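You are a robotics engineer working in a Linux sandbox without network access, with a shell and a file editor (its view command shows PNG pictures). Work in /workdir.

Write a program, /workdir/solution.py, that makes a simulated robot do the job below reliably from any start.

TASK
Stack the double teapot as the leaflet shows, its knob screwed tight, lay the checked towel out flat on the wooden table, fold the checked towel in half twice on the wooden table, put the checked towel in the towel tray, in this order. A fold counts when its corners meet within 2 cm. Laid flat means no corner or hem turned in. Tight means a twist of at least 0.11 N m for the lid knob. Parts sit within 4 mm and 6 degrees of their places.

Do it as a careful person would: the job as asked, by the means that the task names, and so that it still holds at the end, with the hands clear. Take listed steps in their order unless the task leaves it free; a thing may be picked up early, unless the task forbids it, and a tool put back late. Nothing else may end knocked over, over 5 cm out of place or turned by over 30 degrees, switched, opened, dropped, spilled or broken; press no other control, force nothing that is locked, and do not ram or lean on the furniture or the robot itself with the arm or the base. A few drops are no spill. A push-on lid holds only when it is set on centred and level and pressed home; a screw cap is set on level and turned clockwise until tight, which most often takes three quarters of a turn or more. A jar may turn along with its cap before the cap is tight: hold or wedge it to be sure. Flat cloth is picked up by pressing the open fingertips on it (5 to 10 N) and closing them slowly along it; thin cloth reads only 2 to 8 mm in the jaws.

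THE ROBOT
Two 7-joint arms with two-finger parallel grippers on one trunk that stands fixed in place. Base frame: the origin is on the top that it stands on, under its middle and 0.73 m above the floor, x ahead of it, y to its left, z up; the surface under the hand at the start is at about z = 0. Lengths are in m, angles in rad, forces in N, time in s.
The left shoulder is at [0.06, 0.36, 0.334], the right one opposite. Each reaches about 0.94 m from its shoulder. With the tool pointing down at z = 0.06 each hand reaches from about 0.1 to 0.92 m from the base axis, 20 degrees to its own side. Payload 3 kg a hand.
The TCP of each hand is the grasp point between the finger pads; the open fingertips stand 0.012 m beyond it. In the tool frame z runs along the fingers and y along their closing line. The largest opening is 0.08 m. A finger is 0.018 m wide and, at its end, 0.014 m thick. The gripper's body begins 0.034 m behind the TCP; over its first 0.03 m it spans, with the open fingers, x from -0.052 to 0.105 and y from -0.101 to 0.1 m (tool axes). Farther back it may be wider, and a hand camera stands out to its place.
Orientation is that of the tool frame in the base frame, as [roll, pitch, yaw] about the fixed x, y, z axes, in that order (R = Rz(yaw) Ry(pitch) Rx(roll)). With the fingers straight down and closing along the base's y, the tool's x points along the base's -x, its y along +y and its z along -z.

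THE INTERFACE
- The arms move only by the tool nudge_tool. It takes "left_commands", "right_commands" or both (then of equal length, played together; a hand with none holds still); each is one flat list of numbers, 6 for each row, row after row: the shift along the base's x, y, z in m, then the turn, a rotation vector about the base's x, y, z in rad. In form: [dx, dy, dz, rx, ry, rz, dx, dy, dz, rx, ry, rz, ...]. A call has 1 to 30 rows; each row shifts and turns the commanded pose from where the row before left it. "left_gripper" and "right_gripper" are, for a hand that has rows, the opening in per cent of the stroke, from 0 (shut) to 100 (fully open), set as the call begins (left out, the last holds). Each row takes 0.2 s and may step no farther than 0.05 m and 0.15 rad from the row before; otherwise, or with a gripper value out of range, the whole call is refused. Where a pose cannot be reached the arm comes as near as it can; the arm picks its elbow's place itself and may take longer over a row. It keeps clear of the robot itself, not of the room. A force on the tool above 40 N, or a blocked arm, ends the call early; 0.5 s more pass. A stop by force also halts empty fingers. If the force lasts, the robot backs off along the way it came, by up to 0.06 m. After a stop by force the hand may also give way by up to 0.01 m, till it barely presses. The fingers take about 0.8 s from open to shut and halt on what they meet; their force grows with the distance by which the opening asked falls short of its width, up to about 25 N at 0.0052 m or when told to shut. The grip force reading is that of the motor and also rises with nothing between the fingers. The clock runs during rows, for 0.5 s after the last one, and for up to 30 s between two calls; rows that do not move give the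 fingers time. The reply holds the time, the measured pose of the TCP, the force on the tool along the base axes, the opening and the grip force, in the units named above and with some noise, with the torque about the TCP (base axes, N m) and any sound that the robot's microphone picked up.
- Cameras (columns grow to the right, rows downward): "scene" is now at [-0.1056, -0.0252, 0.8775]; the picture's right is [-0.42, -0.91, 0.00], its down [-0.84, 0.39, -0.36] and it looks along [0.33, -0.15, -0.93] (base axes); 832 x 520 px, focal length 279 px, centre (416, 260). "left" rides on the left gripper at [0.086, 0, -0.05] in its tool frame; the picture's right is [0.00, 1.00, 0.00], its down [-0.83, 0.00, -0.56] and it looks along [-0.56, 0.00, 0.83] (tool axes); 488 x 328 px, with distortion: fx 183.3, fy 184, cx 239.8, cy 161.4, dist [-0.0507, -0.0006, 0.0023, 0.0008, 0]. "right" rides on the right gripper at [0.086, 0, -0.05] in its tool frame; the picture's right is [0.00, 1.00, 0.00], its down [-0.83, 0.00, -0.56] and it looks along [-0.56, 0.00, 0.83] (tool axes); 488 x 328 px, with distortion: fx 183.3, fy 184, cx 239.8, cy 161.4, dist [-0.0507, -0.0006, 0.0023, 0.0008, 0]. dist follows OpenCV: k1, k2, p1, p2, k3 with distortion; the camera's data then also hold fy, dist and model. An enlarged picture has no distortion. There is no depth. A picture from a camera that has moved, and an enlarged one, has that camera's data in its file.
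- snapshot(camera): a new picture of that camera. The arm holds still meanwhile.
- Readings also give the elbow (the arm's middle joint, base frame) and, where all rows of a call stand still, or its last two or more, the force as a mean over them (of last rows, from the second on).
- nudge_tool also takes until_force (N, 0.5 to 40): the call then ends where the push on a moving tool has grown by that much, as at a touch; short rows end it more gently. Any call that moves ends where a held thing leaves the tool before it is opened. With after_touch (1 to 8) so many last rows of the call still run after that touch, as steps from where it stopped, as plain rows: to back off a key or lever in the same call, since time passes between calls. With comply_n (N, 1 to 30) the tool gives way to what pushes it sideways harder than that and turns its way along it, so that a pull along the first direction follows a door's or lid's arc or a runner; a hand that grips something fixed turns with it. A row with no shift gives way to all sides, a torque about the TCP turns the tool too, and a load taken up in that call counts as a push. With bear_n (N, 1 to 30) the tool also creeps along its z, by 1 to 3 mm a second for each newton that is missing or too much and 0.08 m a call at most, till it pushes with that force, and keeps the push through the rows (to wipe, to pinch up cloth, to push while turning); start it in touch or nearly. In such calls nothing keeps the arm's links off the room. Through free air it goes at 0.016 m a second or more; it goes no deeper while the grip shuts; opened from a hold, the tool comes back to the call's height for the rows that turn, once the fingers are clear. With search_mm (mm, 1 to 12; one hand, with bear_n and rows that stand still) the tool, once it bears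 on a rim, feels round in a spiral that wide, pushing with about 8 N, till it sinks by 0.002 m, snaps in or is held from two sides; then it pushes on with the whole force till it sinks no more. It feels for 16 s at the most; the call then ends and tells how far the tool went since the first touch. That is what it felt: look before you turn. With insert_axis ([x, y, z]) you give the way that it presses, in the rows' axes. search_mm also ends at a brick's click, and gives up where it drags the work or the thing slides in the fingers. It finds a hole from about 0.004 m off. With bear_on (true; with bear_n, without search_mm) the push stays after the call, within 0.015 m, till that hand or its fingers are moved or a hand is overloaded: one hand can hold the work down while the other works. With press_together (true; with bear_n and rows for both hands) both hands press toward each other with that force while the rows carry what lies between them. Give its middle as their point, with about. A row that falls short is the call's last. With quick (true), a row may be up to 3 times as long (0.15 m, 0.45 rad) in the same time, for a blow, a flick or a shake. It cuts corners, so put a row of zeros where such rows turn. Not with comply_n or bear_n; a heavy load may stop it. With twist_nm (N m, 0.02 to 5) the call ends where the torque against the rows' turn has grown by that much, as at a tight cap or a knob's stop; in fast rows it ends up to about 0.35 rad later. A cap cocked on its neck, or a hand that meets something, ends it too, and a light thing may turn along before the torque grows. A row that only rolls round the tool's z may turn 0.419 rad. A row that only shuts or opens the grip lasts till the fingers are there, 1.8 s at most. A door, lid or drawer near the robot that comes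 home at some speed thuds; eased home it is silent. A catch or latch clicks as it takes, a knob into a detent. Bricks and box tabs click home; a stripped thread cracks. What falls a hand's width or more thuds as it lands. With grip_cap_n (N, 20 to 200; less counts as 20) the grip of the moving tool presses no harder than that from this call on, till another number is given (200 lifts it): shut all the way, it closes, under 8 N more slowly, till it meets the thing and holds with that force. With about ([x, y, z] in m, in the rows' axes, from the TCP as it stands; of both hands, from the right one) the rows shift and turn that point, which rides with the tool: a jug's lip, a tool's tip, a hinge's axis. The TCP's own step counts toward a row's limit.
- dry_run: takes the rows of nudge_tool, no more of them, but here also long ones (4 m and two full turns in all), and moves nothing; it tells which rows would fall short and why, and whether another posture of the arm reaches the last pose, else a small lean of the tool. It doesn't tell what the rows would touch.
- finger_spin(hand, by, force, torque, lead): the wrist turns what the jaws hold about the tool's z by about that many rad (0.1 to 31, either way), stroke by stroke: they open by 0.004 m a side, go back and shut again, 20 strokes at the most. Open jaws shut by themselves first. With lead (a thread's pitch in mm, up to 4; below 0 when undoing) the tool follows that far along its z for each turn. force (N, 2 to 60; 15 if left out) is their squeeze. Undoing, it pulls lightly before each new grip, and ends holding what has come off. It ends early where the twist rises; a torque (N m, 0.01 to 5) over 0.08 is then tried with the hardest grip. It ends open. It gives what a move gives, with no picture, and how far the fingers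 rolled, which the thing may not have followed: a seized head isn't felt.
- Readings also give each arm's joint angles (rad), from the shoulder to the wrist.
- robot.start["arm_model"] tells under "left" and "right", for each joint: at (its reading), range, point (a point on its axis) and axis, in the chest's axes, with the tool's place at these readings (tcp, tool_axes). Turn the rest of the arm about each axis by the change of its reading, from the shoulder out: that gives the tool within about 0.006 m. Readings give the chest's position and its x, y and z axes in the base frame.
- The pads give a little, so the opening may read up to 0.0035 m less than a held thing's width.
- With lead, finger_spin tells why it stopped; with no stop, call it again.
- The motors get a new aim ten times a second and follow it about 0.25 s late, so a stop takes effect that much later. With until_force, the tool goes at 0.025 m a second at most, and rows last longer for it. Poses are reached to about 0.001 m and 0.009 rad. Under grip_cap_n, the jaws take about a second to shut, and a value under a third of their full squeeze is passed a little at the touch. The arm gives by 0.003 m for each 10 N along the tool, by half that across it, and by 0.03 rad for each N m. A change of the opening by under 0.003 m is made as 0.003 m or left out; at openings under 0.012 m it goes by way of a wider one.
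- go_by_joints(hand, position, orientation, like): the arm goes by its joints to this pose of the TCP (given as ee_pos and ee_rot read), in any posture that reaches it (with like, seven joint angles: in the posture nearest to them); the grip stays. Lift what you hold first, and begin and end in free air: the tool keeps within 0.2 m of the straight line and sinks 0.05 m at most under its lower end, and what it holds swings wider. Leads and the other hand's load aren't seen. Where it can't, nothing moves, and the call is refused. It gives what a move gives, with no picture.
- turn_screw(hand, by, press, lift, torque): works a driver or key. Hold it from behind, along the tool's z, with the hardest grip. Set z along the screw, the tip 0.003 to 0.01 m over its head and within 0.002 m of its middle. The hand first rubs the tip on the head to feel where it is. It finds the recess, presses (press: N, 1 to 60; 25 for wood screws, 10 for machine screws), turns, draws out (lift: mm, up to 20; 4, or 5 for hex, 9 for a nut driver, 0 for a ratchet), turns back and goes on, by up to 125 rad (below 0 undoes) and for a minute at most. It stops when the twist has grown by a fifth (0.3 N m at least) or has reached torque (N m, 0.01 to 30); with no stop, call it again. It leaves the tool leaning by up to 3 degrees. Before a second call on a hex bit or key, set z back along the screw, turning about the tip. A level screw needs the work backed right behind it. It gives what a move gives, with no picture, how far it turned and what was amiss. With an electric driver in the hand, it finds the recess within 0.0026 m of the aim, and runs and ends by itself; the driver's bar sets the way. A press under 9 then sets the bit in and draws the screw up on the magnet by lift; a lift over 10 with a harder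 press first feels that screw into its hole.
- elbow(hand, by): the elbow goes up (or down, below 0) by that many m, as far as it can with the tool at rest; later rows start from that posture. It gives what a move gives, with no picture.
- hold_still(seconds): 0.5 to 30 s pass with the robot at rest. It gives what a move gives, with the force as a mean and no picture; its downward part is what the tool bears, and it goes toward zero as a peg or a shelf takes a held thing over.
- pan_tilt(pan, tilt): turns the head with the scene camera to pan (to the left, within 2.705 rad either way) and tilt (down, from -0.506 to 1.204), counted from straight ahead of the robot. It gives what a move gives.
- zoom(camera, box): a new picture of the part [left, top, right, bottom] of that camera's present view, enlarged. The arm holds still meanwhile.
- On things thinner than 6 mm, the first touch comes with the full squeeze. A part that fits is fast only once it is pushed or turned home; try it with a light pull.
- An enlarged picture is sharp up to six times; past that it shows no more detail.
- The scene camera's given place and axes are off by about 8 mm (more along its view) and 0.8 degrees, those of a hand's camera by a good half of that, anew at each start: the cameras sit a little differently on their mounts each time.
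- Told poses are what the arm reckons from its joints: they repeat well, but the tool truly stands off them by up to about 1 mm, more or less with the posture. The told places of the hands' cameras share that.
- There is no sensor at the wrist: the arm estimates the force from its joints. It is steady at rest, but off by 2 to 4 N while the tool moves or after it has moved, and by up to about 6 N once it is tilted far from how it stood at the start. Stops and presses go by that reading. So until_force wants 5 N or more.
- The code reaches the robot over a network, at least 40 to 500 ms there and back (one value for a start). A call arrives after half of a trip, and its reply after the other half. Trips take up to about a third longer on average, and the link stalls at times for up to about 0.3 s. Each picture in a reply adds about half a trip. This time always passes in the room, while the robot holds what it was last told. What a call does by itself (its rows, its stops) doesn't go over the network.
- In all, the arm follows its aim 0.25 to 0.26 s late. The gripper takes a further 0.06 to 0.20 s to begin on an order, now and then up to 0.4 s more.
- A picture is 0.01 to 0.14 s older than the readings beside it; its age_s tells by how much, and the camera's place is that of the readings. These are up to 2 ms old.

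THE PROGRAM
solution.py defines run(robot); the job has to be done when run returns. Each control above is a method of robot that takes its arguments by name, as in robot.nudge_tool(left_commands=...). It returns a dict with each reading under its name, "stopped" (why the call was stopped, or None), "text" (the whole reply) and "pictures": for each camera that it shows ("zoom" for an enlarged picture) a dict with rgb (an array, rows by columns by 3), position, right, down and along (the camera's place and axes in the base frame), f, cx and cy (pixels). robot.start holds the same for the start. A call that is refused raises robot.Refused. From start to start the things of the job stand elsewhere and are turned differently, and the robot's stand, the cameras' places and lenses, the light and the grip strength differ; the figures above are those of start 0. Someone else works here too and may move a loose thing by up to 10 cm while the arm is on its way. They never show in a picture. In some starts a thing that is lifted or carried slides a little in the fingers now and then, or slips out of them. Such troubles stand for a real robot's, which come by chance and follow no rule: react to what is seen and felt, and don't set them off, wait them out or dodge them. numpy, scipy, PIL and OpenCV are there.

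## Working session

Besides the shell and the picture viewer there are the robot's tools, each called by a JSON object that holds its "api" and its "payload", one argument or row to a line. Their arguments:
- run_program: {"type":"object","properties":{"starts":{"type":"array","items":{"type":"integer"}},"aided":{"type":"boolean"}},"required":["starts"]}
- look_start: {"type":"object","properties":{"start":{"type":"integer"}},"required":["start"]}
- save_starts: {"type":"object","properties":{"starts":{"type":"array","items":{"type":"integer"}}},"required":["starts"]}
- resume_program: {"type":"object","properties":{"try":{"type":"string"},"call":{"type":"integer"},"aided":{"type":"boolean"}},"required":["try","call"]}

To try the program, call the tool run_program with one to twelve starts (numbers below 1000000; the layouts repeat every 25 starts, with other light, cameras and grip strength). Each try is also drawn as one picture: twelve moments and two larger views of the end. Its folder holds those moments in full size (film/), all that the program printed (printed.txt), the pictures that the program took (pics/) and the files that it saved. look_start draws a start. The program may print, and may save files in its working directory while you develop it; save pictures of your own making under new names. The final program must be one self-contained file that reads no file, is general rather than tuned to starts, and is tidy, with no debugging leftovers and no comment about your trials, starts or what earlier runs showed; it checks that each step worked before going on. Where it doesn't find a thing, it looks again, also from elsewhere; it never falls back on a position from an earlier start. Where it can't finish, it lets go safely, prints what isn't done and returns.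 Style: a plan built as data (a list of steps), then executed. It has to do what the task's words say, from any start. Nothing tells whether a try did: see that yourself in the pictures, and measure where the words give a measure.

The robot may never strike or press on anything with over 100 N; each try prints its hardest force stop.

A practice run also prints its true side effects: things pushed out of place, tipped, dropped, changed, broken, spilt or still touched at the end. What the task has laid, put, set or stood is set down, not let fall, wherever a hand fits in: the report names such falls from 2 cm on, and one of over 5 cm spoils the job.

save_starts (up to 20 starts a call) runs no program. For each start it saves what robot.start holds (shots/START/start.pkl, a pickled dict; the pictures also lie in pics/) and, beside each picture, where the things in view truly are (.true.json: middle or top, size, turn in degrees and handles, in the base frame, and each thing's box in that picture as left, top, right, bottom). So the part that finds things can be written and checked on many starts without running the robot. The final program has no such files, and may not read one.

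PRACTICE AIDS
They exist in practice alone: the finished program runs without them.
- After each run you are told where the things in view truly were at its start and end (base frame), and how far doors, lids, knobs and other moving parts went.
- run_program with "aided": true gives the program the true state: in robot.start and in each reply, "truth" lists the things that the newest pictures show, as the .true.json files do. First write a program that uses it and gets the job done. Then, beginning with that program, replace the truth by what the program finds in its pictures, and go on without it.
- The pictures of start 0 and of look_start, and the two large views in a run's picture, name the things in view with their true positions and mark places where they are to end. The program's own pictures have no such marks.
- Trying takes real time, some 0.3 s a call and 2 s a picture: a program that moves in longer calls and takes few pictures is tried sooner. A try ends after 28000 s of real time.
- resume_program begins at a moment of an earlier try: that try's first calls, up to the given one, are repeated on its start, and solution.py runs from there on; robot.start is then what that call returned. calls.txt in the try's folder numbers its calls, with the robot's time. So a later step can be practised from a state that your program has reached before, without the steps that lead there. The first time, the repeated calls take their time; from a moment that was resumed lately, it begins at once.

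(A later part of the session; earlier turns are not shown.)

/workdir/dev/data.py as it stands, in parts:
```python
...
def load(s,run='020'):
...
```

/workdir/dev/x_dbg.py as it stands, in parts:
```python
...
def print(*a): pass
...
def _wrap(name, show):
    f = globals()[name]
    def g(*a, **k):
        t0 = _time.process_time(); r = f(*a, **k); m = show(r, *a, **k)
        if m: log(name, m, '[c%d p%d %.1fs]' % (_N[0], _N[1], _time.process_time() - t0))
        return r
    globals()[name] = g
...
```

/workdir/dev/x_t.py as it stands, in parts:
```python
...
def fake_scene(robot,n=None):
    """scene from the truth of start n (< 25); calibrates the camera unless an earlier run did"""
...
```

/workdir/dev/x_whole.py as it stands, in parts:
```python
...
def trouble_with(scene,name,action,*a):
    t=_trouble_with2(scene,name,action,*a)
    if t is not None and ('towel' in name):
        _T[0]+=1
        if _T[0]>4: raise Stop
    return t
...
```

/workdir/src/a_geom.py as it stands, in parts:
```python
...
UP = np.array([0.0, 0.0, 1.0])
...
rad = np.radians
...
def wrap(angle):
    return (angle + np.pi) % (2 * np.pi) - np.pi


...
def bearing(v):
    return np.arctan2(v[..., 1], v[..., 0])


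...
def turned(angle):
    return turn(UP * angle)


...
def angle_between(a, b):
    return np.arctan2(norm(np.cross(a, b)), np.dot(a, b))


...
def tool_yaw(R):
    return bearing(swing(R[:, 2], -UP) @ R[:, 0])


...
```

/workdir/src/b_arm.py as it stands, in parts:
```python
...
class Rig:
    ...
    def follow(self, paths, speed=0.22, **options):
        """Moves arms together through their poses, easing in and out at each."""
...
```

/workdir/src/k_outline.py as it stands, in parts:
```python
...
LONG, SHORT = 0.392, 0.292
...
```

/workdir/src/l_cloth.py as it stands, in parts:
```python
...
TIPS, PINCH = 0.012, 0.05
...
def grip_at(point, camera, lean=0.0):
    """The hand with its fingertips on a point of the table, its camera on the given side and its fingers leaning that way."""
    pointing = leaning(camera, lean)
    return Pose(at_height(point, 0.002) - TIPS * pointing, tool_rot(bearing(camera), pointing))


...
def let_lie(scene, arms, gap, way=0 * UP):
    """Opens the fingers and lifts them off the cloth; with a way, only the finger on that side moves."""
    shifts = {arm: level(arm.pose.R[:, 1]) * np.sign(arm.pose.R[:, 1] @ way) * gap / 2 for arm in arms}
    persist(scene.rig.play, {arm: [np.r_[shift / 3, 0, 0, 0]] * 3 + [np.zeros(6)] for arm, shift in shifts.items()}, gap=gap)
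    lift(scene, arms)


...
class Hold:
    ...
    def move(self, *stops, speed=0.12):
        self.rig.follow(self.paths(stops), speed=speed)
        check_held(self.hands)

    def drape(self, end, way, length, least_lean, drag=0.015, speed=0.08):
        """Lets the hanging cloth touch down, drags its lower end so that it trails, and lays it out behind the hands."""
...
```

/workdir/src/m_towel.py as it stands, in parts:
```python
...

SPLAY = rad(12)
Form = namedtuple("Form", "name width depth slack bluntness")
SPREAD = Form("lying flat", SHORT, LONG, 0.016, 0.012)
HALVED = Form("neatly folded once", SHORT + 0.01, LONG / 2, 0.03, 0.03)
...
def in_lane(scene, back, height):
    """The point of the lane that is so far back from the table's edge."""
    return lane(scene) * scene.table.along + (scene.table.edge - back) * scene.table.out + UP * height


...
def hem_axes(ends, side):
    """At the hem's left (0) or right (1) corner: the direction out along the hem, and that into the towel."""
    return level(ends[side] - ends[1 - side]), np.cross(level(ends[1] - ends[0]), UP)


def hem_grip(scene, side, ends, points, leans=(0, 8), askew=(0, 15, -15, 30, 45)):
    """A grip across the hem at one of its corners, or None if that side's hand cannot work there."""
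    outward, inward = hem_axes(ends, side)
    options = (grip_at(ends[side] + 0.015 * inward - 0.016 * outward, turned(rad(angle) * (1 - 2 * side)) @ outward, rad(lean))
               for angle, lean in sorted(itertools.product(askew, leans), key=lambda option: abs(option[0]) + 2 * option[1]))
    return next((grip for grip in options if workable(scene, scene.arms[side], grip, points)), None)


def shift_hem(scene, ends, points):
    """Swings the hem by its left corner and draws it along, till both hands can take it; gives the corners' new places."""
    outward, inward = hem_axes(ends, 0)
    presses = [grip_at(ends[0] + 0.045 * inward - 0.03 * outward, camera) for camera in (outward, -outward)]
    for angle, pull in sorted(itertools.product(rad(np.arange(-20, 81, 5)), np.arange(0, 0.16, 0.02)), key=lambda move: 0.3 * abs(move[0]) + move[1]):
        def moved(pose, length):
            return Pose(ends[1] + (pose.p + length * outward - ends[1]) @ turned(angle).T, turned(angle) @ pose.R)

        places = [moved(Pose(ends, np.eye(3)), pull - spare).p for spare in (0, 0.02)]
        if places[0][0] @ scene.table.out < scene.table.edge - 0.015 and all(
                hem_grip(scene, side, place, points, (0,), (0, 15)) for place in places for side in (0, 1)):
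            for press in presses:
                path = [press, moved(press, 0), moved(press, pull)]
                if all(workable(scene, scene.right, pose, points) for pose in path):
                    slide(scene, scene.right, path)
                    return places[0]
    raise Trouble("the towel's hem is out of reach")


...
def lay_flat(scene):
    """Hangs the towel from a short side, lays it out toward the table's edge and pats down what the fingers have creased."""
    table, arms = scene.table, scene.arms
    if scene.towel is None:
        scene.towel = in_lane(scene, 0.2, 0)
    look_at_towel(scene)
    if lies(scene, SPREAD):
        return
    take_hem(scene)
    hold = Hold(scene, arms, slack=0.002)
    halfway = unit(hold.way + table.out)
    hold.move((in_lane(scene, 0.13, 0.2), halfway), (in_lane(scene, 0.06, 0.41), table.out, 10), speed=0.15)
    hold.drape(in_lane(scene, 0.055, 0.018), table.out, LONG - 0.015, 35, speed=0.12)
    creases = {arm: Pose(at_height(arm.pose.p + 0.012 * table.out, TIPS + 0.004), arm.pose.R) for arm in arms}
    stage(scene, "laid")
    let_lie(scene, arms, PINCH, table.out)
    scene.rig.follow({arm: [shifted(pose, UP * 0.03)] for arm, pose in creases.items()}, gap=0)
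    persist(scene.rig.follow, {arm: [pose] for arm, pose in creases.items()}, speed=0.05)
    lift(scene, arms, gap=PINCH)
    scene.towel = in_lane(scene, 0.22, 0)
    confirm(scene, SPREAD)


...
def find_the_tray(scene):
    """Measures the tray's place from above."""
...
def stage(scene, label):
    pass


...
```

```bash
cd /workdir && cat src/k_outline.py; ./sm 100 | grep -v "^$" | cut -c1-1500 | grep "^3[1-4]"
```

```text
# ---------------------------------------------------------------- seeing the towel

LONG, SHORT = 0.392, 0.292
STEP = 0.002


class Outline:
    """The towel's border, anticlockwise in even steps, as far as a view shows it."""

    def __init__(self, view, middle, reach, colour="cloth", cell=0.0015, height=0.003):
        axis = np.arange(-reach, reach, cell)
        points = at_height(middle, height) + np.stack(np.meshgrid(axis, axis, [0.0]), -1)[:, :, 0]
        checks = grown(view.paint("check", points), -0.002 / cell)
        mask = view.paint(colour, points) & grown(checks, 0.03 / cell)
        for cells in (-1, 3, -2):
            mask = grown(mask, cells * round(0.0015 / cell))
        mask = largest(mask)
        if mask.sum() * cell ** 2 < 0.001:
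            raise Trouble("the towel is not in view")
        border = max(cv2.findContours(mask.astype(np.uint8), cv2.RETR_EXTERNAL, cv2.CHAIN_APPROX_NONE)[0], key=len)[::-1, 0]
        line = gaussian_filter1d(points[border[:, 1], border[:, 0]] * [1, 1, 0], 0.002 / cell, axis=0, mode="wrap")
        run = np.r_[0, np.cumsum(norm(np.diff(line, axis=0)))]
        picks = np.searchsorted(run, np.arange(0, run[-1], STEP))
        clear = grown(np.pad(view.sees(points)[1:-1, 1:-1], 1), -0.005 / cell)
        self.points, self.seen = line[picks], clear[border[picks, 1], border[picks, 0]]
        self.area, self.middle = cv2.contourArea(border) * cell ** 2, points[mask].mean(0) * [1, 1, 0]

    def between(self, first, last):
        return np.roll(self.points, -first, 0)[:(last - first) % len(self.points)]

    def tip(self, index, near=4, far=20):
        """The corner near a point of the border: where the lines of its two legs, from near to far steps off, cross."""
        legs = [np.array_split(self.points[(index + side * np.arange(near, far)) % len(self.points)], 2) for side in (1, -1)]
        (a, u), (b, v) = [(np.vstack(leg).mean(0), unit(leg[1].mean(0) - leg[0].mean(0))) for leg in legs]
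        crossing = np.cross(u, v)[2]
        return a + u * np.cross(b - a, v)[2] / crossing if crossing > 0.5 else self.points[index]

    def blunt(self, corner):
        """How much of a corner is missing."""
        return norm(self.points - self.tip(norm(self.points - corner).argmin(), 14, 40)).min()

    def farthest(self, direction):
        return int(np.where(self.seen, self.points @ direction, -np.inf).argmax())

    def corners(self):
        """Where the border turns sharply outward."""
        ahead, behind = (unit(np.roll(self.points, -side * 18, 0) - self.points) for side in (1, -1))
        angles = np.arctan2(np.cross(ahead, behind)[:, 2], (ahead * behind).sum(1)) % (2 * np.pi)
        return np.flatnonzero((angles == minimum_filter1d(angles, 36, mode="wrap")) & (angles < rad(118)) & self.seen)

    def corner_near(self, point):
        tips = [self.tip(index) for index in self.corners()]
        if not tips or norm(tips - point).min() > 0.04:
            raise Trouble("a corner of the towel is not where it should be")
        return tips[norm(tips - point).argmin()]

    def hems(self):
        """The short sides that lie stretched out, smoothest first, each as its two corners in clockwise order."""
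        found = []
        for first, last in itertools.permutations(self.corners(), 2):
            ends, points = np.array([self.tip(last), self.tip(first)]), self.between(first, last)
            roughness = np.cross(unit(ends[1] - ends[0]), points - ends[0])[:, 2].std()
            if abs(norm(ends[1] - ends[0]) - SHORT) < 0.025 and roughness < 0.006:
                found.append((roughness + 0.2 * abs(norm(ends[1] - ends[0]) - SHORT), ends))
        return [ends for _, ends in sorted(found, key=lambda hem: hem[0])]

    def quadrangle(self, along):
        """The four corners, anticlockwise from the one that lies back along the direction and to its right."""
        angle = rad(cv2.minAreaRect(self.points[:, :2].astype(np.float32))[2])
        angle = bearing(along) + wrap(4 * (angle - bearing(along))) / 4
        return np.array([self.tip(self.farthest(heading(angle + rad(45 + 90 * i)))) for i in (2, 3, 0, 1)])

    def misfit(self, corners):
        """How far the border is from the figure with these corners, and the corners from the border."""
        sides = np.min([segment_distance(self.points, a, b) for a, b in zip(corners, np.roll(corners, 1, 0))], axis=0)
        return max(sides.max(), cKDTree(self.points).query(corners)[0].max())

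    def still_lies(self, arm, point):
        """Whether the arm's camera shows cloth and bare table round the point where the outline has them."""
        spots = at_height(point, 0.003) + sheet([-0.07, -0.07, 0], [0.14, 0, 0], [0, 0.14, 0], 0.005)
        view, border = look(arm, spots), self.points[:, :2].astype(np.float32)
        spots = spots[view.sees(spots)]
        depths = np.array([cv2.pointPolygonTest(border, spot[:2].tolist(), True) for spot in spots])
        bare = view.paint("wood", spots)
        return (bare & (depths > 0.008)).sum() + (view.paint("check", spots) & (depths < -0.022)).sum() < 10


def sides_of(corners):
    """The lengths of a quadrangle's sides, from its first corner on."""
    return norm(np.roll(corners, -1, 0) - corners)


def corner_in_view(arm, near):
    """A corner of the towel that lies on the table, as the arm's camera sees it from where it is."""
    spots = at_height(near, 0.003) + sheet([-0.06, -0.06, 0], [0.12, 0, 0], [0, 0.12, 0], 0.01)
    return Outline(look(arm, spots), near, 0.07, "cool").corner_near(near)


def see_towel(scene, reach=0.25):
    """The towel's whole outline from above; also looks for it where it is not expected."""
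    table = scene.table
    scene.travel(scene.left, PARKED, gap=STROKE)
    places = [scene.towel + a * table.along + b * table.out for a, b in ((0, 0), (-0.2, 0), (0.1, -0.15))]
    for height in (0.24 + reach / 2, 0.46, 0.46, 0.46):
        scene.travel(scene.right, overhead(scene, scene.towel, height), gap=STROKE)
        view = look_at_patch(scene, scene.towel, reach, reach)
        try:
            outline = Outline(view, scene.towel, 1.4 * reach)
        except Trouble:
            places.append(places.pop(0))
            scene.towel, reach = places[0], 0.35
            continue
        scene.towel, reach = outline.middle, max(reach, 0.3)
        if outline.seen.all():
            return outline
    raise Trouble("the towel is not wholly in view")


31: call 216 in row 2 (right hand): the torque grew by the amount asked; the commande [] [0.5602, -0.3189, 0.2304]; ok find c16 move c16 teapot c55 strainer c76 lid c97 collar c118 knob c139 screw c219; pinch l 2.8 r 2.4; see .1129 [290 394 293 389] mis 14 c249 o1.0 t0.007 z [1 1]; pinch l 2.9 r 2.7; see .0597 [304 204 306 197] mis 9 c268 F1 [-12,-1,-3] [-8,9,0]; scoop l 4.8 r 5.5; see .0308 [141 203 150 211] mis 10 c299 F2 13 [[-3,0,11],[-2,3,10],[-2,-2,1],[-9,7,1]] z33; scoop r 5.0; TRAY 24 [[-18,-1,6],[-1,5,16],[0,0,5],[3,11,5]] 0.038 c325; ok lay c249 fold c268 fold c299 towel c325; 
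32: !! put the knob on the st | the fingers missed the knob c100-109; call 187 in row 2 (right hand): the torque grew by the amount asked; the commande [] [0.5585, -0.314, 0.2304]; ok find c16 move c16 teapot c37 strainer c58 lid c79 collar c100 knob c138 screw c190; pinch l 2.3 r 2.3; see .1130 [290 372 294 394] mis 14 c219 o0.99 t0.009 z [1 1]; !! lay | is not lying flat c193-219; see .1131 [291 365 297 396] mis 19 c222 o0.99 t0.009 z [1 1]; pinch l 2.3 r 2.3; see .1140 [289 386 289 392] mis 16 c245 o1.0 t0.01 z [1 7]; !! lay | is not lying flat c219-245; see .1140 [290 389 288 395] mis 17 c248 o1.0 t0.01 z [1 7]; pinch l 2.6 r 2.6; see .0602 [302 205 308 197] mis 8 c267 F1 [-12,5,-2] [-16,21,9]; scoop l 4.3 r 2.6; see .0286 [115 219 121 207] mis 38 c298 F2 183 [[-148,113,6],[-49,21,21],[-16,-14,8],[-29,10,8]] z38; !! fold again | is not neatly folded twice c267-298; see .0291 [115 230 130 207] mis 27 c301 F2 183 [[-148,113,6],[-49,21,21],[-16,-14,8],[-29,10,8]] z38; !! fold again | is not neatly folded once c298-301; !! fold once | is not lying flat c301-301; 
33: call 170 in row 2 (right hand): the torque grew by the amount asked; the commande [] [0.5597, -0.316, 0.2257]; ok find c16 move c16 teapot c37 strainer c58 lid c79 collar c100 knob c121 screw c173; pinch l 2.4 r 2.7; see .1139 [289 362 301 393] mis 29 c202 o1.0 t0.007 z [1 1]; !! lay | is not lying flat c176-202; see .1139 [289 362 300 396] mis 27 c205 o1.0 t0.007 z [1 1]; pinch l 2.4 r 3.0; see .1093 [287 344 302 398] mis 12 c228 o0.96 t0.018 z [1 3]; !! lay | is not lying flat c202-228; see .1091 [286 344 299 397] mis 13 c231 o0.96 t0.018 z [1 3]; pinch l 2.4 r 3.0; see .1118 [297 335 311 398] mis 35 c254 o0.96 t0.02 z [1 1]; !! lay | is not lying flat c228-254; see .1107 [294 336 308 396] mis 22 c257 o0.96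 t0.02 z [1 1]; pinch l 2.4 r 2.7; see .1127 [297 389 259 398] mis 37 c280 o0.97 t0.017 z [1 1]; !! lay | is not lying flat c254-280; see .1125 [296 389 260 396] mis 37 c283 o0.97 t0.017 z [1 1]; pinch l 2.4 r 2.1; see .1116 [290 335 309 394] mis 31 c306 o0.98 t0.014 z [1 1]; !! lay | is not lying flat c280-306; 
34: call 48 in row 5 (right hand): the held thing left the tool; the commanded pose [] [0.7433, -0.4349, 0.2095]; !! put the strainer in th | stopped in row 5 (right hand): the held thing left the tool; the commanded pose is now the c37-48; call 69 in row 5 (right hand): the held thing left the tool; the commanded pose ['heardd'] [0.7487, -0.4408, 0.2484]; !! put the strainer in th | stopped in row 5 (right hand): the held thing left the tool; the commanded pose is now the c50-69; !! put the knob on the st | the knob is no longer where it was c160-166; !! put the knob on the st | the knob is no longer where it was c168-174; call 252 in row 3 (right hand): the torque grew by the amount asked; the commande [] [0.5255, -0.2782, 0.2289]; ok find c16 move c16 teapot c37 strainer c118 lid c139 collar c160 knob c203 screw c255; pinch l 2.5 r 2.9; see .1129 [290 364 302 392] mis 23 c284 o1.0 t0.01 z [1 1]; !! lay | is not lying flat c258-284; see .1131 [290 367 300 393] mis 22 c287 o1.0 t0.01 z [1 1]; pinch l 2.5 r 1.8; see .1145 [290 393 288 407] mis 27 c310 o1.0 t0.01 z [6 9]; !! lay | is not lying flat c284-310; see .1140 [290 392 288 402] mis 23 c313 o1.0 t0.01 z [6 9]; pinch l 2.9 r 2.5; see .0604 [303 205 310 197] mis 9 c332 F1 [-13,5,-2] [-23,19,7]; call 343 in row 2 (left hand): the held thing left the tool; the commanded pose i [] [0.2586, 0.0147, 0.0144]; scoop l 3.2 r 4.3; see .0311 [139 204 156 210] mis 7 c366 F2 32 [[-7,7,22],[-22,12,19],[-5,-10,1],[-23,17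,5]] z26; scoop
```

```bash
cd /workdir && dev/at 3 0.9 100 31:249 32:219,245 33:202,228 34:284; python - <<'EOF'
import json,numpy as np
for st in (31,32,33,34,37):
    D=json.load(open('/workdir/runs/100_start%d/data.json'%st))
    for k in ('look','laid'):
        for d in D[k][:2 if k=='look' else 1]: print(st,k,d['c'],np.round(d['C']).astype(int).tolist(),np.round(d['l']).astype(int),np.round(d['r']).astype(int))
EOF
```

```text
31 look 225 [[452, 272, 1], [178, 270, 1], [330, 127, 13], [465, -16, 2]] [ 70 580 380] [332 177 366]
31 look 249 [[183, 380, 1], [205, -10, 1], [494, -8, 1], [473, 385, 1]] [ 70 580 380] [331 157 362]
31 laid 241 [[187, 353, 5], [205, -10, 1], [494, -8, 1], [471, 354, 5]] [208 353  17] [455 353  18]
32 look 196 [[440, 374, 1], [160, 356, 14], [314, 221, 13], [460, 86, 2]] [ 71 580 380] [331 174 365]
32 look 219 [[184, 380, 1], [199, -13, 2], [487, -12, 1], [459, 368, 1]] [ 71 580 380] [331 154 363]
32 laid 211 [[186, 350, 4], [199, -15, 2], [486, -14, 1], [470, 349, 5]] [205 349  18] [456 348  18]
33 look 179 [[434, 386, 1], [156, 345, 1], [325, 227, 12], [482, 105, 2]] [ 76 579 380] [333 172 365]
33 look 202 [[191, 377, 1], [208, -17, 1], [498, -16, 1], [454, 350, 1]] [ 76 578 380] [333 152 362]
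33 laid 194 [[190, 347, 6], [208, -17, 1], [498, -16, 1], [454, 350, 3]] [209 346  19] [458 346  17]
34 look 261 [[401, 361, 1], [129, 319, 1], [299, 200, 13], [454, 76, 2]] [ 71 580 380] [281 174 365]
34 look 284 [[137, 382, 1], [172, -11, 1], [460, 1, 1], [409, 376, 1]] [ 72 580 379] [281 154 364]
34 laid 276 [[138, 350, 8], [172, -13, 1], [460, 0, 1], [405, 357, 1]] [156 349  18] [406 350  18]
37 look 191 [[405, 306, 1], [130, 293, 1], [286, 157, 13], [428, 19, 2]] [ 67 581 381] [324 178 365]
37 look 216 [[176, 383, 6], [195, -7, 1], [486, -2, 1], [461, 394, 1]] [ 66 580 379] [324 157 363]
37 laid 208 [[178, 354, 5], [195, -11, 1], [485, -7, 1], [461, 353, 6]] [199 353  18] [449 353  19]
```

View /workdir/pics/m0.png

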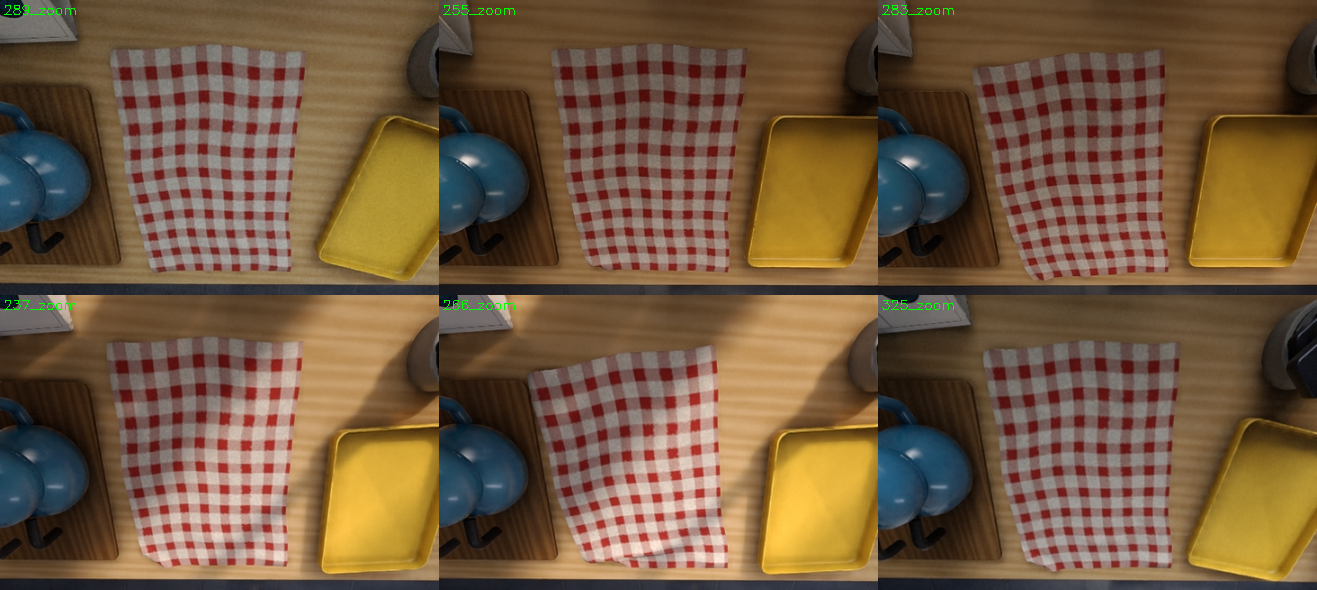

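```bash
cd /workdir
python - <<'EOF'
p='src/m_towel.py'; s=open(p).read()
s=s.replace('''def hem_grip(scene, side, ends, points, leans=(0, 8), askew=(0, 15, -15, 30, 45)):
    """A grip across the hem at one of its corners, or None if that side's hand cannot work there."""
    outward, inward = hem_axes(ends, side)
    options = (grip_at(ends[side] + 0.015 * inward - 0.016 * outward, turned(rad(angle) * (1 - 2 * side)) @ outward, rad(lean))
               for angle, lean in sorted(itertools.product(askew, leans), key=lambda option: abs(option[0]) + 2 * option[1]))
''','''def hem_grip(scene, side, ends, points, askew=(0, 15, -15, 30, 45)):
    """A grip across the hem near one of its corners, or None if that side's hand cannot work there."""
    outward, inward = hem_axes(ends, side)
    options = (grip_at(ends[side] + 0.015 * inward - HEM_INSETS[side] * outward, turned(rad(angle) * (1 - 2 * side)) @ outward, rad(lean))
               for angle in askew for lean in ((0,), (-8, 0))[side])
''')
s=s.replace("hem_grip(scene, side, place, points, (0,), (0, 15))","hem_grip(scene, side, place, points, (0, 15))")
s=s.replace("SPLAY = rad(12)\n","SPLAY = rad(12)\nHEM_INSETS = (0.016, 0.045)\n")
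s=s.replace('''    hold.move((in_lane(scene, 0.13, 0.2), halfway), (in_lane(scene, 0.06, 0.41), table.out, 10), speed=0.15)
    hold.drape(in_lane(scene, 0.055, 0.018), table.out, LONG - 0.015, 35, speed=0.12)
''','''    aside = (HEM_INSETS[0] - HEM_INSETS[1]) / 2 * table.along
    hold.move((in_lane(scene, 0.13, 0.2) + aside, halfway), (in_lane(scene, 0.06, 0.41) + aside, table.out, 10), speed=0.15)
    hold.drape(in_lane(scene, 0.055, 0.018) + aside, table.out, LONG - 0.015, 35, speed=0.12)
''')
s=s.replace('''    let_lie(scene, arms, PINCH, table.out)
    scene.rig.follow({arm: [shifted''','''    let_lie(scene, arms, PINCH, table.out)
    stage(scene, "let")
    scene.rig.follow({arm: [shifted''')
open(p,'w').write(s)
EOF
cat > dev/x_e.py <<'EOF'
def run(robot):
    sc=fake_scene(robot); find_the_tray(sc)
    for f in (lay_flat,fold_once):
        if trouble_with(sc,f.__name__,f): break
_wrap('approach',lambda r,sc,g,*a:log('  grips',*['%.0f/%.0f'%(np.degrees(wrap(tool_yaw(p.R)-bearing(sc.table.along)+np.pi*(a is sc.left))),np.degrees(angle_between(p.R[:,2],-UP))) for a,p in g.items()]))
EOF
./mx dev/x_whole.py; cat dev/t_lay.py | head -40
```

```text
from mock import *
for n in range(25):
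    b,sc=build(n,np.random.default_rng(0)); sc.things=finished_stack(sc); C=np.array(truth(n)['checked towel']['own_corners'])*[1,1,0]; pts=sc.obstacles(); ends=C[[0,3]]; out=[]; T=sc.table
    f=lambda p:(int(1000*(p@T.along-lane(sc))),int(1000*(p@T.out-T.edge)))
    lib.slide=lambda s,a,p:out.append('slide %s %s %s'%tuple(f(x.p) for x in p))
    try:
        for _ in range(3):
            g=[hem_grip(sc,i,ends,pts) for i in (0,1)]
            if None not in g: break
            ends=shift_hem(sc,ends,pts); out+=[f(e) for e in ends]
        sc.rig.follow({sc.right:[within_reach(sc.right,Pose(sc.things[KETTLE].p+UP*0.3,tool_rot(sc.right.azimuth(sc.things[KETTLE].p)+2)))],sc.left:[PARKED]})
        sc.travel(sc.left,PARKED); sc.travel(sc.right,overhead(sc,in_lane(sc,0.2,0),0.365))
        for a,p in zip(sc.arms[::-1],g[::-1]): sc.travel(a,shifted(p,UP*0.05),gap=0.05)
    except Trouble as t: print(n,out,t); continue
    if out: print(n,*out,[int(np.degrees(angle_between(p.R[:,2],-UP))+.5) for p in g])
```

{"api": "run_program", "payload": {
  "starts": [7,8,9,2,12,16],
  "aided": true
}}

```text
start 7: the program ran to its end; ended at 61 s after 30 calls; force stops 0; side effects: none; picture: runs/102_start7/film.png
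truly, at the start (base frame, m): enamel kettle middle [0.559, -0.315, 0.06], turned 45.0 degrees; enamel teapot middle [0.687, -0.496, 0.048], turned -45.0 degrees; tea strainer middle [0.789, -0.452, 0.028], turned -60.0 degrees; teapot lid middle [0.733, -0.237, 0.03], turned 41.0 degrees; knob collar middle [0.534, -0.108, 0.004], turned -45.0 degrees; lid knob middle [0.559, -0.172, 0.01], turned 62.0 degrees; checked towel middle [0.38, -0.057, 0.01], its own corners [[0.567, -0.04, 0.001], [0.365, 0.138, 0.014], [0.378, -0.066, 0.013], [0.383, -0.262, 0.002]], 60% lying open; wooden table top [0.265, -0.251, 0.0], turned 135.0 degrees; towel tray top [0.191, 0.112, 0.004], turned 135.0 degrees; teapot leaflet middle [0.475, -0.657, 0.133], turned 127.0 degrees; drying board middle [0.622, -0.339, 0.005], turned 135.0 degrees
truly, at the end (base frame, m): enamel kettle middle [0.559, -0.315, 0.06], turned 45.0 degrees; enamel teapot middle [0.687, -0.496, 0.048], turned -45.0 degrees; tea strainer middle [0.789, -0.452, 0.028], turned -60.0 degrees; teapot lid middle [0.733, -0.237, 0.03], turned 41.0 degrees; knob collar middle [0.534, -0.108, 0.004], turned -45.0 degrees; lid knob middle [0.559, -0.172, 0.01], turned 62.0 degrees; checked towel middle [0.397, -0.064, 0.008], its own corners [[0.608, -0.053, 0.001], [0.414, 0.127, 0.009], [0.183, -0.029, 0.018], [0.402, -0.234, 0.033]], 72% lying open; wooden table top [0.265, -0.251, 0.0], turned 135.0 degrees; towel tray top [0.181, 0.112, 0.004], turned 134.0 degrees

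start 8: the program ran to its end; ended at 117 s after 49 calls; force stops 0; side effects: none; picture: runs/102_start8/film.png
truly, at the start (base frame, m): enamel kettle middle [0.559, -0.315, 0.06], turned 45.0 degrees; enamel teapot middle [0.643, -0.446, 0.05], turned 45.0 degrees; tea strainer middle [0.796, -0.44, 0.028], turned -114.0 degrees; teapot lid middle [0.777, -0.231, 0.021], turned -125.0 degrees; knob collar middle [0.536, -0.085, 0.005], turned 112.0 degrees; lid knob middle [0.751, -0.489, 0.01], turned 125.0 degrees; checked towel middle [0.393, -0.059, 0.01], its own corners [[0.577, -0.021, 0.001], [0.353, 0.137, 0.001], [0.391, -0.066, 0.012], [0.418, -0.262, 0.002]], 59% lying open; wooden table top [0.265, -0.251, 0.0], turned 135.0 degrees; towel tray top [0.192, 0.142, 0.004], turned 139.0 degrees; teapot leaflet middle [0.46, -0.613, 0.133], turned 139.0 degrees; drying board middle [0.622, -0.339, 0.005], turned 135.0 degrees
truly, at the end (base frame, m): enamel kettle middle [0.559, -0.315, 0.06], turned 45.0 degrees; enamel teapot middle [0.643, -0.446, 0.05], turned 45.0 degrees; tea strainer middle [0.796, -0.44, 0.028], turned -114.0 degrees; teapot lid middle [0.777, -0.231, 0.021], turned -125.0 degrees; knob collar middle [0.541, -0.095, 0.004], turned 119.0 degrees; lid knob middle [0.751, -0.489, 0.01], turned 125.0 degrees; checked towel middle [0.43, -0.046, 0.003], its own corners [[0.253, -0.002, 0.002], [0.259, -0.01, 0.004], [0.46, -0.215, 0.001], [0.46, -0.195, 0.001]], 50% lying open; wooden table top [0.265, -0.251, 0.0], turned 135.0 degrees; towel tray top [0.192, 0.142, 0.004], turned 139.0 degrees; towel tray middle [0.192, 0.142, 0.015], turned 139.0 degrees

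start 9: the program ran to its end; ended at 65 s after 30 calls; force stops 0; side effects: none; picture: runs/102_start9/film.png
truly, at the start (base frame, m): enamel kettle middle [0.523, -0.28, 0.06], turned 45.0 degrees; enamel teapot middle [0.608, -0.411, 0.05], turned 45.0 degrees; tea strainer middle [0.743, -0.435, 0.028], turned 123.0 degrees; teapot lid middle [0.653, -0.172, 0.03], turned -129.0 degrees; knob collar middle [0.801, -0.359, 0.004], turned 76.0 degrees; lid knob middle [0.719, -0.314, 0.02], turned 67.0 degrees; checked towel middle [0.354, -0.063, 0.01], its own corners [[0.539, -0.028, 0.001], [0.317, 0.134, 0.001], [0.353, -0.07, 0.013], [0.375, -0.267, 0.002]], 59% lying open; wooden table top [0.23, -0.216, 0.0], turned 135.0 degrees; towel tray top [0.164, 0.176, 0.004], turned 123.0 degrees; teapot leaflet middle [0.409, -0.563, 0.133], turned 140.0 degrees; drying board middle [0.587, -0.304, 0.005], turned 135.0 degrees
truly, at the end (base frame, m): enamel kettle middle [0.523, -0.28, 0.06], turned 45.0 degrees; enamel teapot middle [0.608, -0.411, 0.05], turned 45.0 degrees; tea strainer middle [0.743, -0.435, 0.028], turned 123.0 degrees; teapot lid middle [0.653, -0.172, 0.03], turned -129.0 degrees; knob collar middle [0.801, -0.359, 0.004], turned 76.0 degrees; lid knob middle [0.719, -0.314, 0.02], turned 67.0 degrees; checked towel middle [0.347, -0.08, 0.002], its own corners [[0.365, 0.173, 0.001], [0.112, -0.132, 0.001], [0.347, -0.291, 0.003], [0.575, -0.022, 0.001]], 96% lying open; wooden table top [0.23, -0.216, 0.0], turned 135.0 degrees; towel tray top [0.164, 0.176, 0.004], turned 123.0 degrees

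start 2: the program ran to its end; ended at 134 s after 58 calls; force stops 1, the hardest at 40 N; side effects: none; picture: runs/102_start2/film.png
truly, at the start (base frame, m): enamel kettle middle [0.396, -0.524, 0.06], turned 0.0 degrees; enamel teapot middle [0.364, -0.676, 0.05], turned 0.0 degrees; tea strainer middle [0.519, -0.755, 0.032], turned 6.0 degrees; teapot lid middle [0.598, -0.668, 0.026], turned 81.0 degrees; knob collar middle [0.569, -0.51, 0.014], turned -161.0 degrees; lid knob middle [0.58, -0.424, 0.01], turned 43.0 degrees; checked towel middle [0.437, -0.214, 0.01], its own corners [[0.56, -0.356, 0.001], [0.588, -0.083, 0.001], [0.429, -0.217, 0.013], [0.272, -0.336, 0.002]], 59% lying open; wooden table top [0.21, -0.265, 0.0], turned 90.0 degrees; towel tray top [0.352, 0.113, 0.004], turned 65.0 degrees; teapot leaflet middle [0.09, -0.705, 0.133], turned 93.0 degrees; towel tray middle [0.352, 0.113, 0.015], turned 65.0 degrees
truly, at the end (base frame, m): enamel kettle middle [0.396, -0.524, 0.06], turned 0.0 degrees; enamel teapot middle [0.364, -0.676, 0.05], turned 0.0 degrees; tea strainer middle [0.519, -0.755, 0.032], turned 6.0 degrees; teapot lid middle [0.598, -0.668, 0.026], turned 81.0 degrees; knob collar middle [0.569, -0.51, 0.014], turned -161.0 degrees; lid knob middle [0.58, -0.424, 0.01], turned 43.0 degrees; checked towel middle [0.47, -0.244, 0.002], its own corners [[0.374, -0.089, 0.002], [0.375, -0.096, 0.004], [0.373, -0.388, 0.001], [0.379, -0.381, 0.001]], 50% lying open; wooden table top [0.21, -0.265, 0.0], turned 90.0 degrees; towel tray top [0.352, 0.113, 0.004], turned 65.0 degrees

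start 12: the program ran to its end; ended at 64 s after 30 calls; force stops 0; side effects: none; picture: runs/102_start12/film.png
truly, at the start (base frame, m): enamel kettle middle [0.558, -0.316, 0.06], turned 45.0 degrees; enamel teapot middle [0.698, -0.502, 0.046], turned -126.0 degrees; tea strainer middle [0.82, -0.277, 0.032], turned 147.0 degrees; teapot lid middle [0.857, -0.382, 0.02], turned -89.0 degrees; knob collar middle [0.572, -0.047, 0.004], turned 131.0 degrees; lid knob middle [0.718, -0.18, 0.01], turned -179.0 degrees; checked towel middle [0.315, -0.086, 0.01], its own corners [[0.502, -0.074, 0.001], [0.3, 0.113, 0.001], [0.312, -0.094, 0.013], [0.313, -0.292, 0.002]], 59% lying open; wooden table top [0.265, -0.251, 0.0], turned 135.0 degrees; towel tray top [0.144, 0.168, 0.004], turned 121.0 degrees; drying board middle [0.622, -0.339, 0.005], turned 135.0 degrees; teapot leaflet middle [0.463, -0.617, 0.133], turned 135.0 degrees
truly, at the end (base frame, m): enamel kettle middle [0.558, -0.316, 0.06], turned 45.0 degrees; enamel teapot middle [0.698, -0.502, 0.046], turned -126.0 degrees; tea strainer middle [0.82, -0.277, 0.032], turned 147.0 degrees; teapot lid middle [0.857, -0.382, 0.02], turned -89.0 degrees; knob collar middle [0.594, -0.026, 0.004], turned 126.0 degrees; lid knob middle [0.718, -0.18, 0.01], turned -179.0 degrees; checked towel middle [0.366, -0.106, 0.001], its own corners [[0.394, 0.136, 0.014], [0.129, -0.146, 0.001], [0.336, -0.348, 0.001], [0.6, -0.052, 0.001]], 100% lying open; wooden table top [0.265, -0.251, 0.0], turned 135.0 degrees; towel tray top [0.144, 0.168, 0.004], turned 121.0 degrees

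start 16: the program ran to its end; ended at 130 s after 61 calls; force stops 5, the hardest at 40 N; side effects: check towel is still touched; picture: runs/102_start16/film.png
truly, at the start (base frame, m): enamel kettle middle [0.374, -0.542, 0.06], turned -178.0 degrees; enamel teapot middle [0.339, -0.753, 0.045], turned -178.0 degrees; tea strainer middle [0.583, -0.676, 0.028], turned -101.0 degrees; teapot lid middle [0.507, -0.758, 0.02], turned 105.0 degrees; knob collar middle [0.566, -0.451, 0.011], turned 56.0 degrees; lid knob middle [0.457, -0.407, 0.01], turned -93.0 degrees; checked towel middle [0.42, -0.221, 0.01], its own corners [[0.557, -0.348, 0.001], [0.556, -0.075, 0.001], [0.413, -0.224, 0.013], [0.269, -0.36, 0.002]], 59% lying open; wooden table top [0.21, -0.265, 0.0], turned 90.0 degrees; towel tray top [0.418, 0.11, 0.004], turned 99.0 degrees; towel tray middle [0.418, 0.11, 0.015], turned 99.0 degrees; drying board middle [0.4, -0.58, 0.005], turned 90.0 degrees
truly, at the end (base frame, m): enamel kettle middle [0.374, -0.542, 0.06], turned -178.0 degrees; tea strainer middle [0.583, -0.676, 0.028], turned -101.0 degrees; teapot lid middle [0.507, -0.758, 0.02], turned 105.0 degrees; knob collar middle [0.566, -0.451, 0.011], turned 56.0 degrees; lid knob middle [0.457, -0.407, 0.01], turned -93.0 degrees; checked towel middle [0.371, -0.233, 0.001], its own corners [[0.584, -0.097, 0.001], [0.191, -0.07, 0.001], [0.164, -0.359, 0.001], [0.56, -0.387, 0.001]], 100% lying open; wooden table top [0.21, -0.265, 0.0], turned 90.0 degrees; towel tray top [0.418, 0.11, 0.004], turned 99.0 degrees; towel tray middle [0.418, 0.11, 0.015], turned 99.0 degrees; drying board middle [0.4, -0.58, 0.005], turned 90.0 degrees
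```

```bash
cd /workdir && ./sm 102; C=3 dev/last 1 0.9 102; cat > dev/dj <<'EOF'
#!/usr/bin/env python
# dj RUN stage,stage [first]: true corners at stages
import sys,glob,json,numpy as np
for d in sorted(glob.glob('/workdir/runs/%s_start*/data.json'%sys.argv[1])):
    D=json.load(open(d)); ev=sorted([(e['c'],k,e) for k in sys.argv[2].split(',') for e in D.get(k,[])],key=lambda x:x[0])
    idx=[int(i) for i in sys.argv[3]] if len(sys.argv)>3 else [0,1,2,3]
    print(d.split('start')[1].split('/')[0],end=': ')
    for c,k,e in ev: print('%s%d'%(k,c),str(np.round(np.array(e['C'])[idx]).astype(int).tolist()).replace(' ',''),'t%d'%(1000*e['top']),end='; ')
    print()
EOF
chmod +x dev/dj; dev/dj 102 laid,let 03
```

```text
12: grips -87/0 -87/8; pinch l 3.5 r 2.5; see .1128 [290 424 272 385] mis 31 c30 o1.0 t0.014 z [14 1]; !! lay_flat | is not lying flat c3-30; 
16: slide [-84,-34,0] [-22,56,0]; grips -62/0 -62/8; pinch l 2.3 r 1.2; drape 0 55; see .1151 [290 398 294 393] mis 17 c52 o1.0 t0.007 z [1 1]; grips -5/0 175/0; !! fold_once | stopped in row 1 (right hand): the force on the tool passed its limit at 40 N (the reading c52-61; 
2: slide [-85,-24,0] [-11,39,0]; grips -73/0 -73/8; pinch l 2.3 r 2.3; drape 0 65; see .1131 [291 382 290 392] mis 16 c39 o0.98 t0.012 z [1 1]; grips -0/0 180/0; pinch l 2.7 r 2.3; see .0595 [300 199 305 200] mis 9 c58 F1 [-7,-1,-2] [-7,6,0]; 
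7: grips 18/0 3/8; pinch l 3.1 r 3.1; see .0808 [316 268 271 288] mis 43 c30; !! lay_flat | is not lying flat c3-30; 
8: grips -79/0 -124/8; pinch l 2.3 r 3.4; see .1113 [289 379 283 388] mis 16 c30 o0.99 t0.013 z [1 1]; grips 1/0 -179/0; pinch l 2.7 r 2.7; see .0588 [294 203 303 199] mis 7 c49 F1 [-10,1,-2] [-14,14,0]; 
9: grips -81/0 -111/8; pinch l 2.8 r 2.2; see .1099 [283 353 289 398] mis 27 c30 o0.96 t0.028 z [1 1]; !! lay_flat | is not lying flat c3-30; 
12: laid21 [[207,350,17],[446,376,9]] t23; let24 [[202,370,12],[459,388,1]] t21; 
16: laid43 [[92,551,5],[380,557,19]] t21; let46 [[95,580,1],[386,562,1]] t11; 
2: laid30 [[92,550,6],[359,577,2]] t21; let33 [[86,574,1],[366,582,1]] t16; 
7: laid21 [[445,384,10],[450,120,34]] t47; let24 [[464,395,3],[450,120,34]] t46; 
8: laid21 [[186,351,5],[451,359,1]] t20; let24 [[187,376,1],[462,380,1]] t15; 
9: laid21 [[136,351,5],[402,369,15]] t36; let24 [[136,378,1],[416,390,1]] t28; 
```

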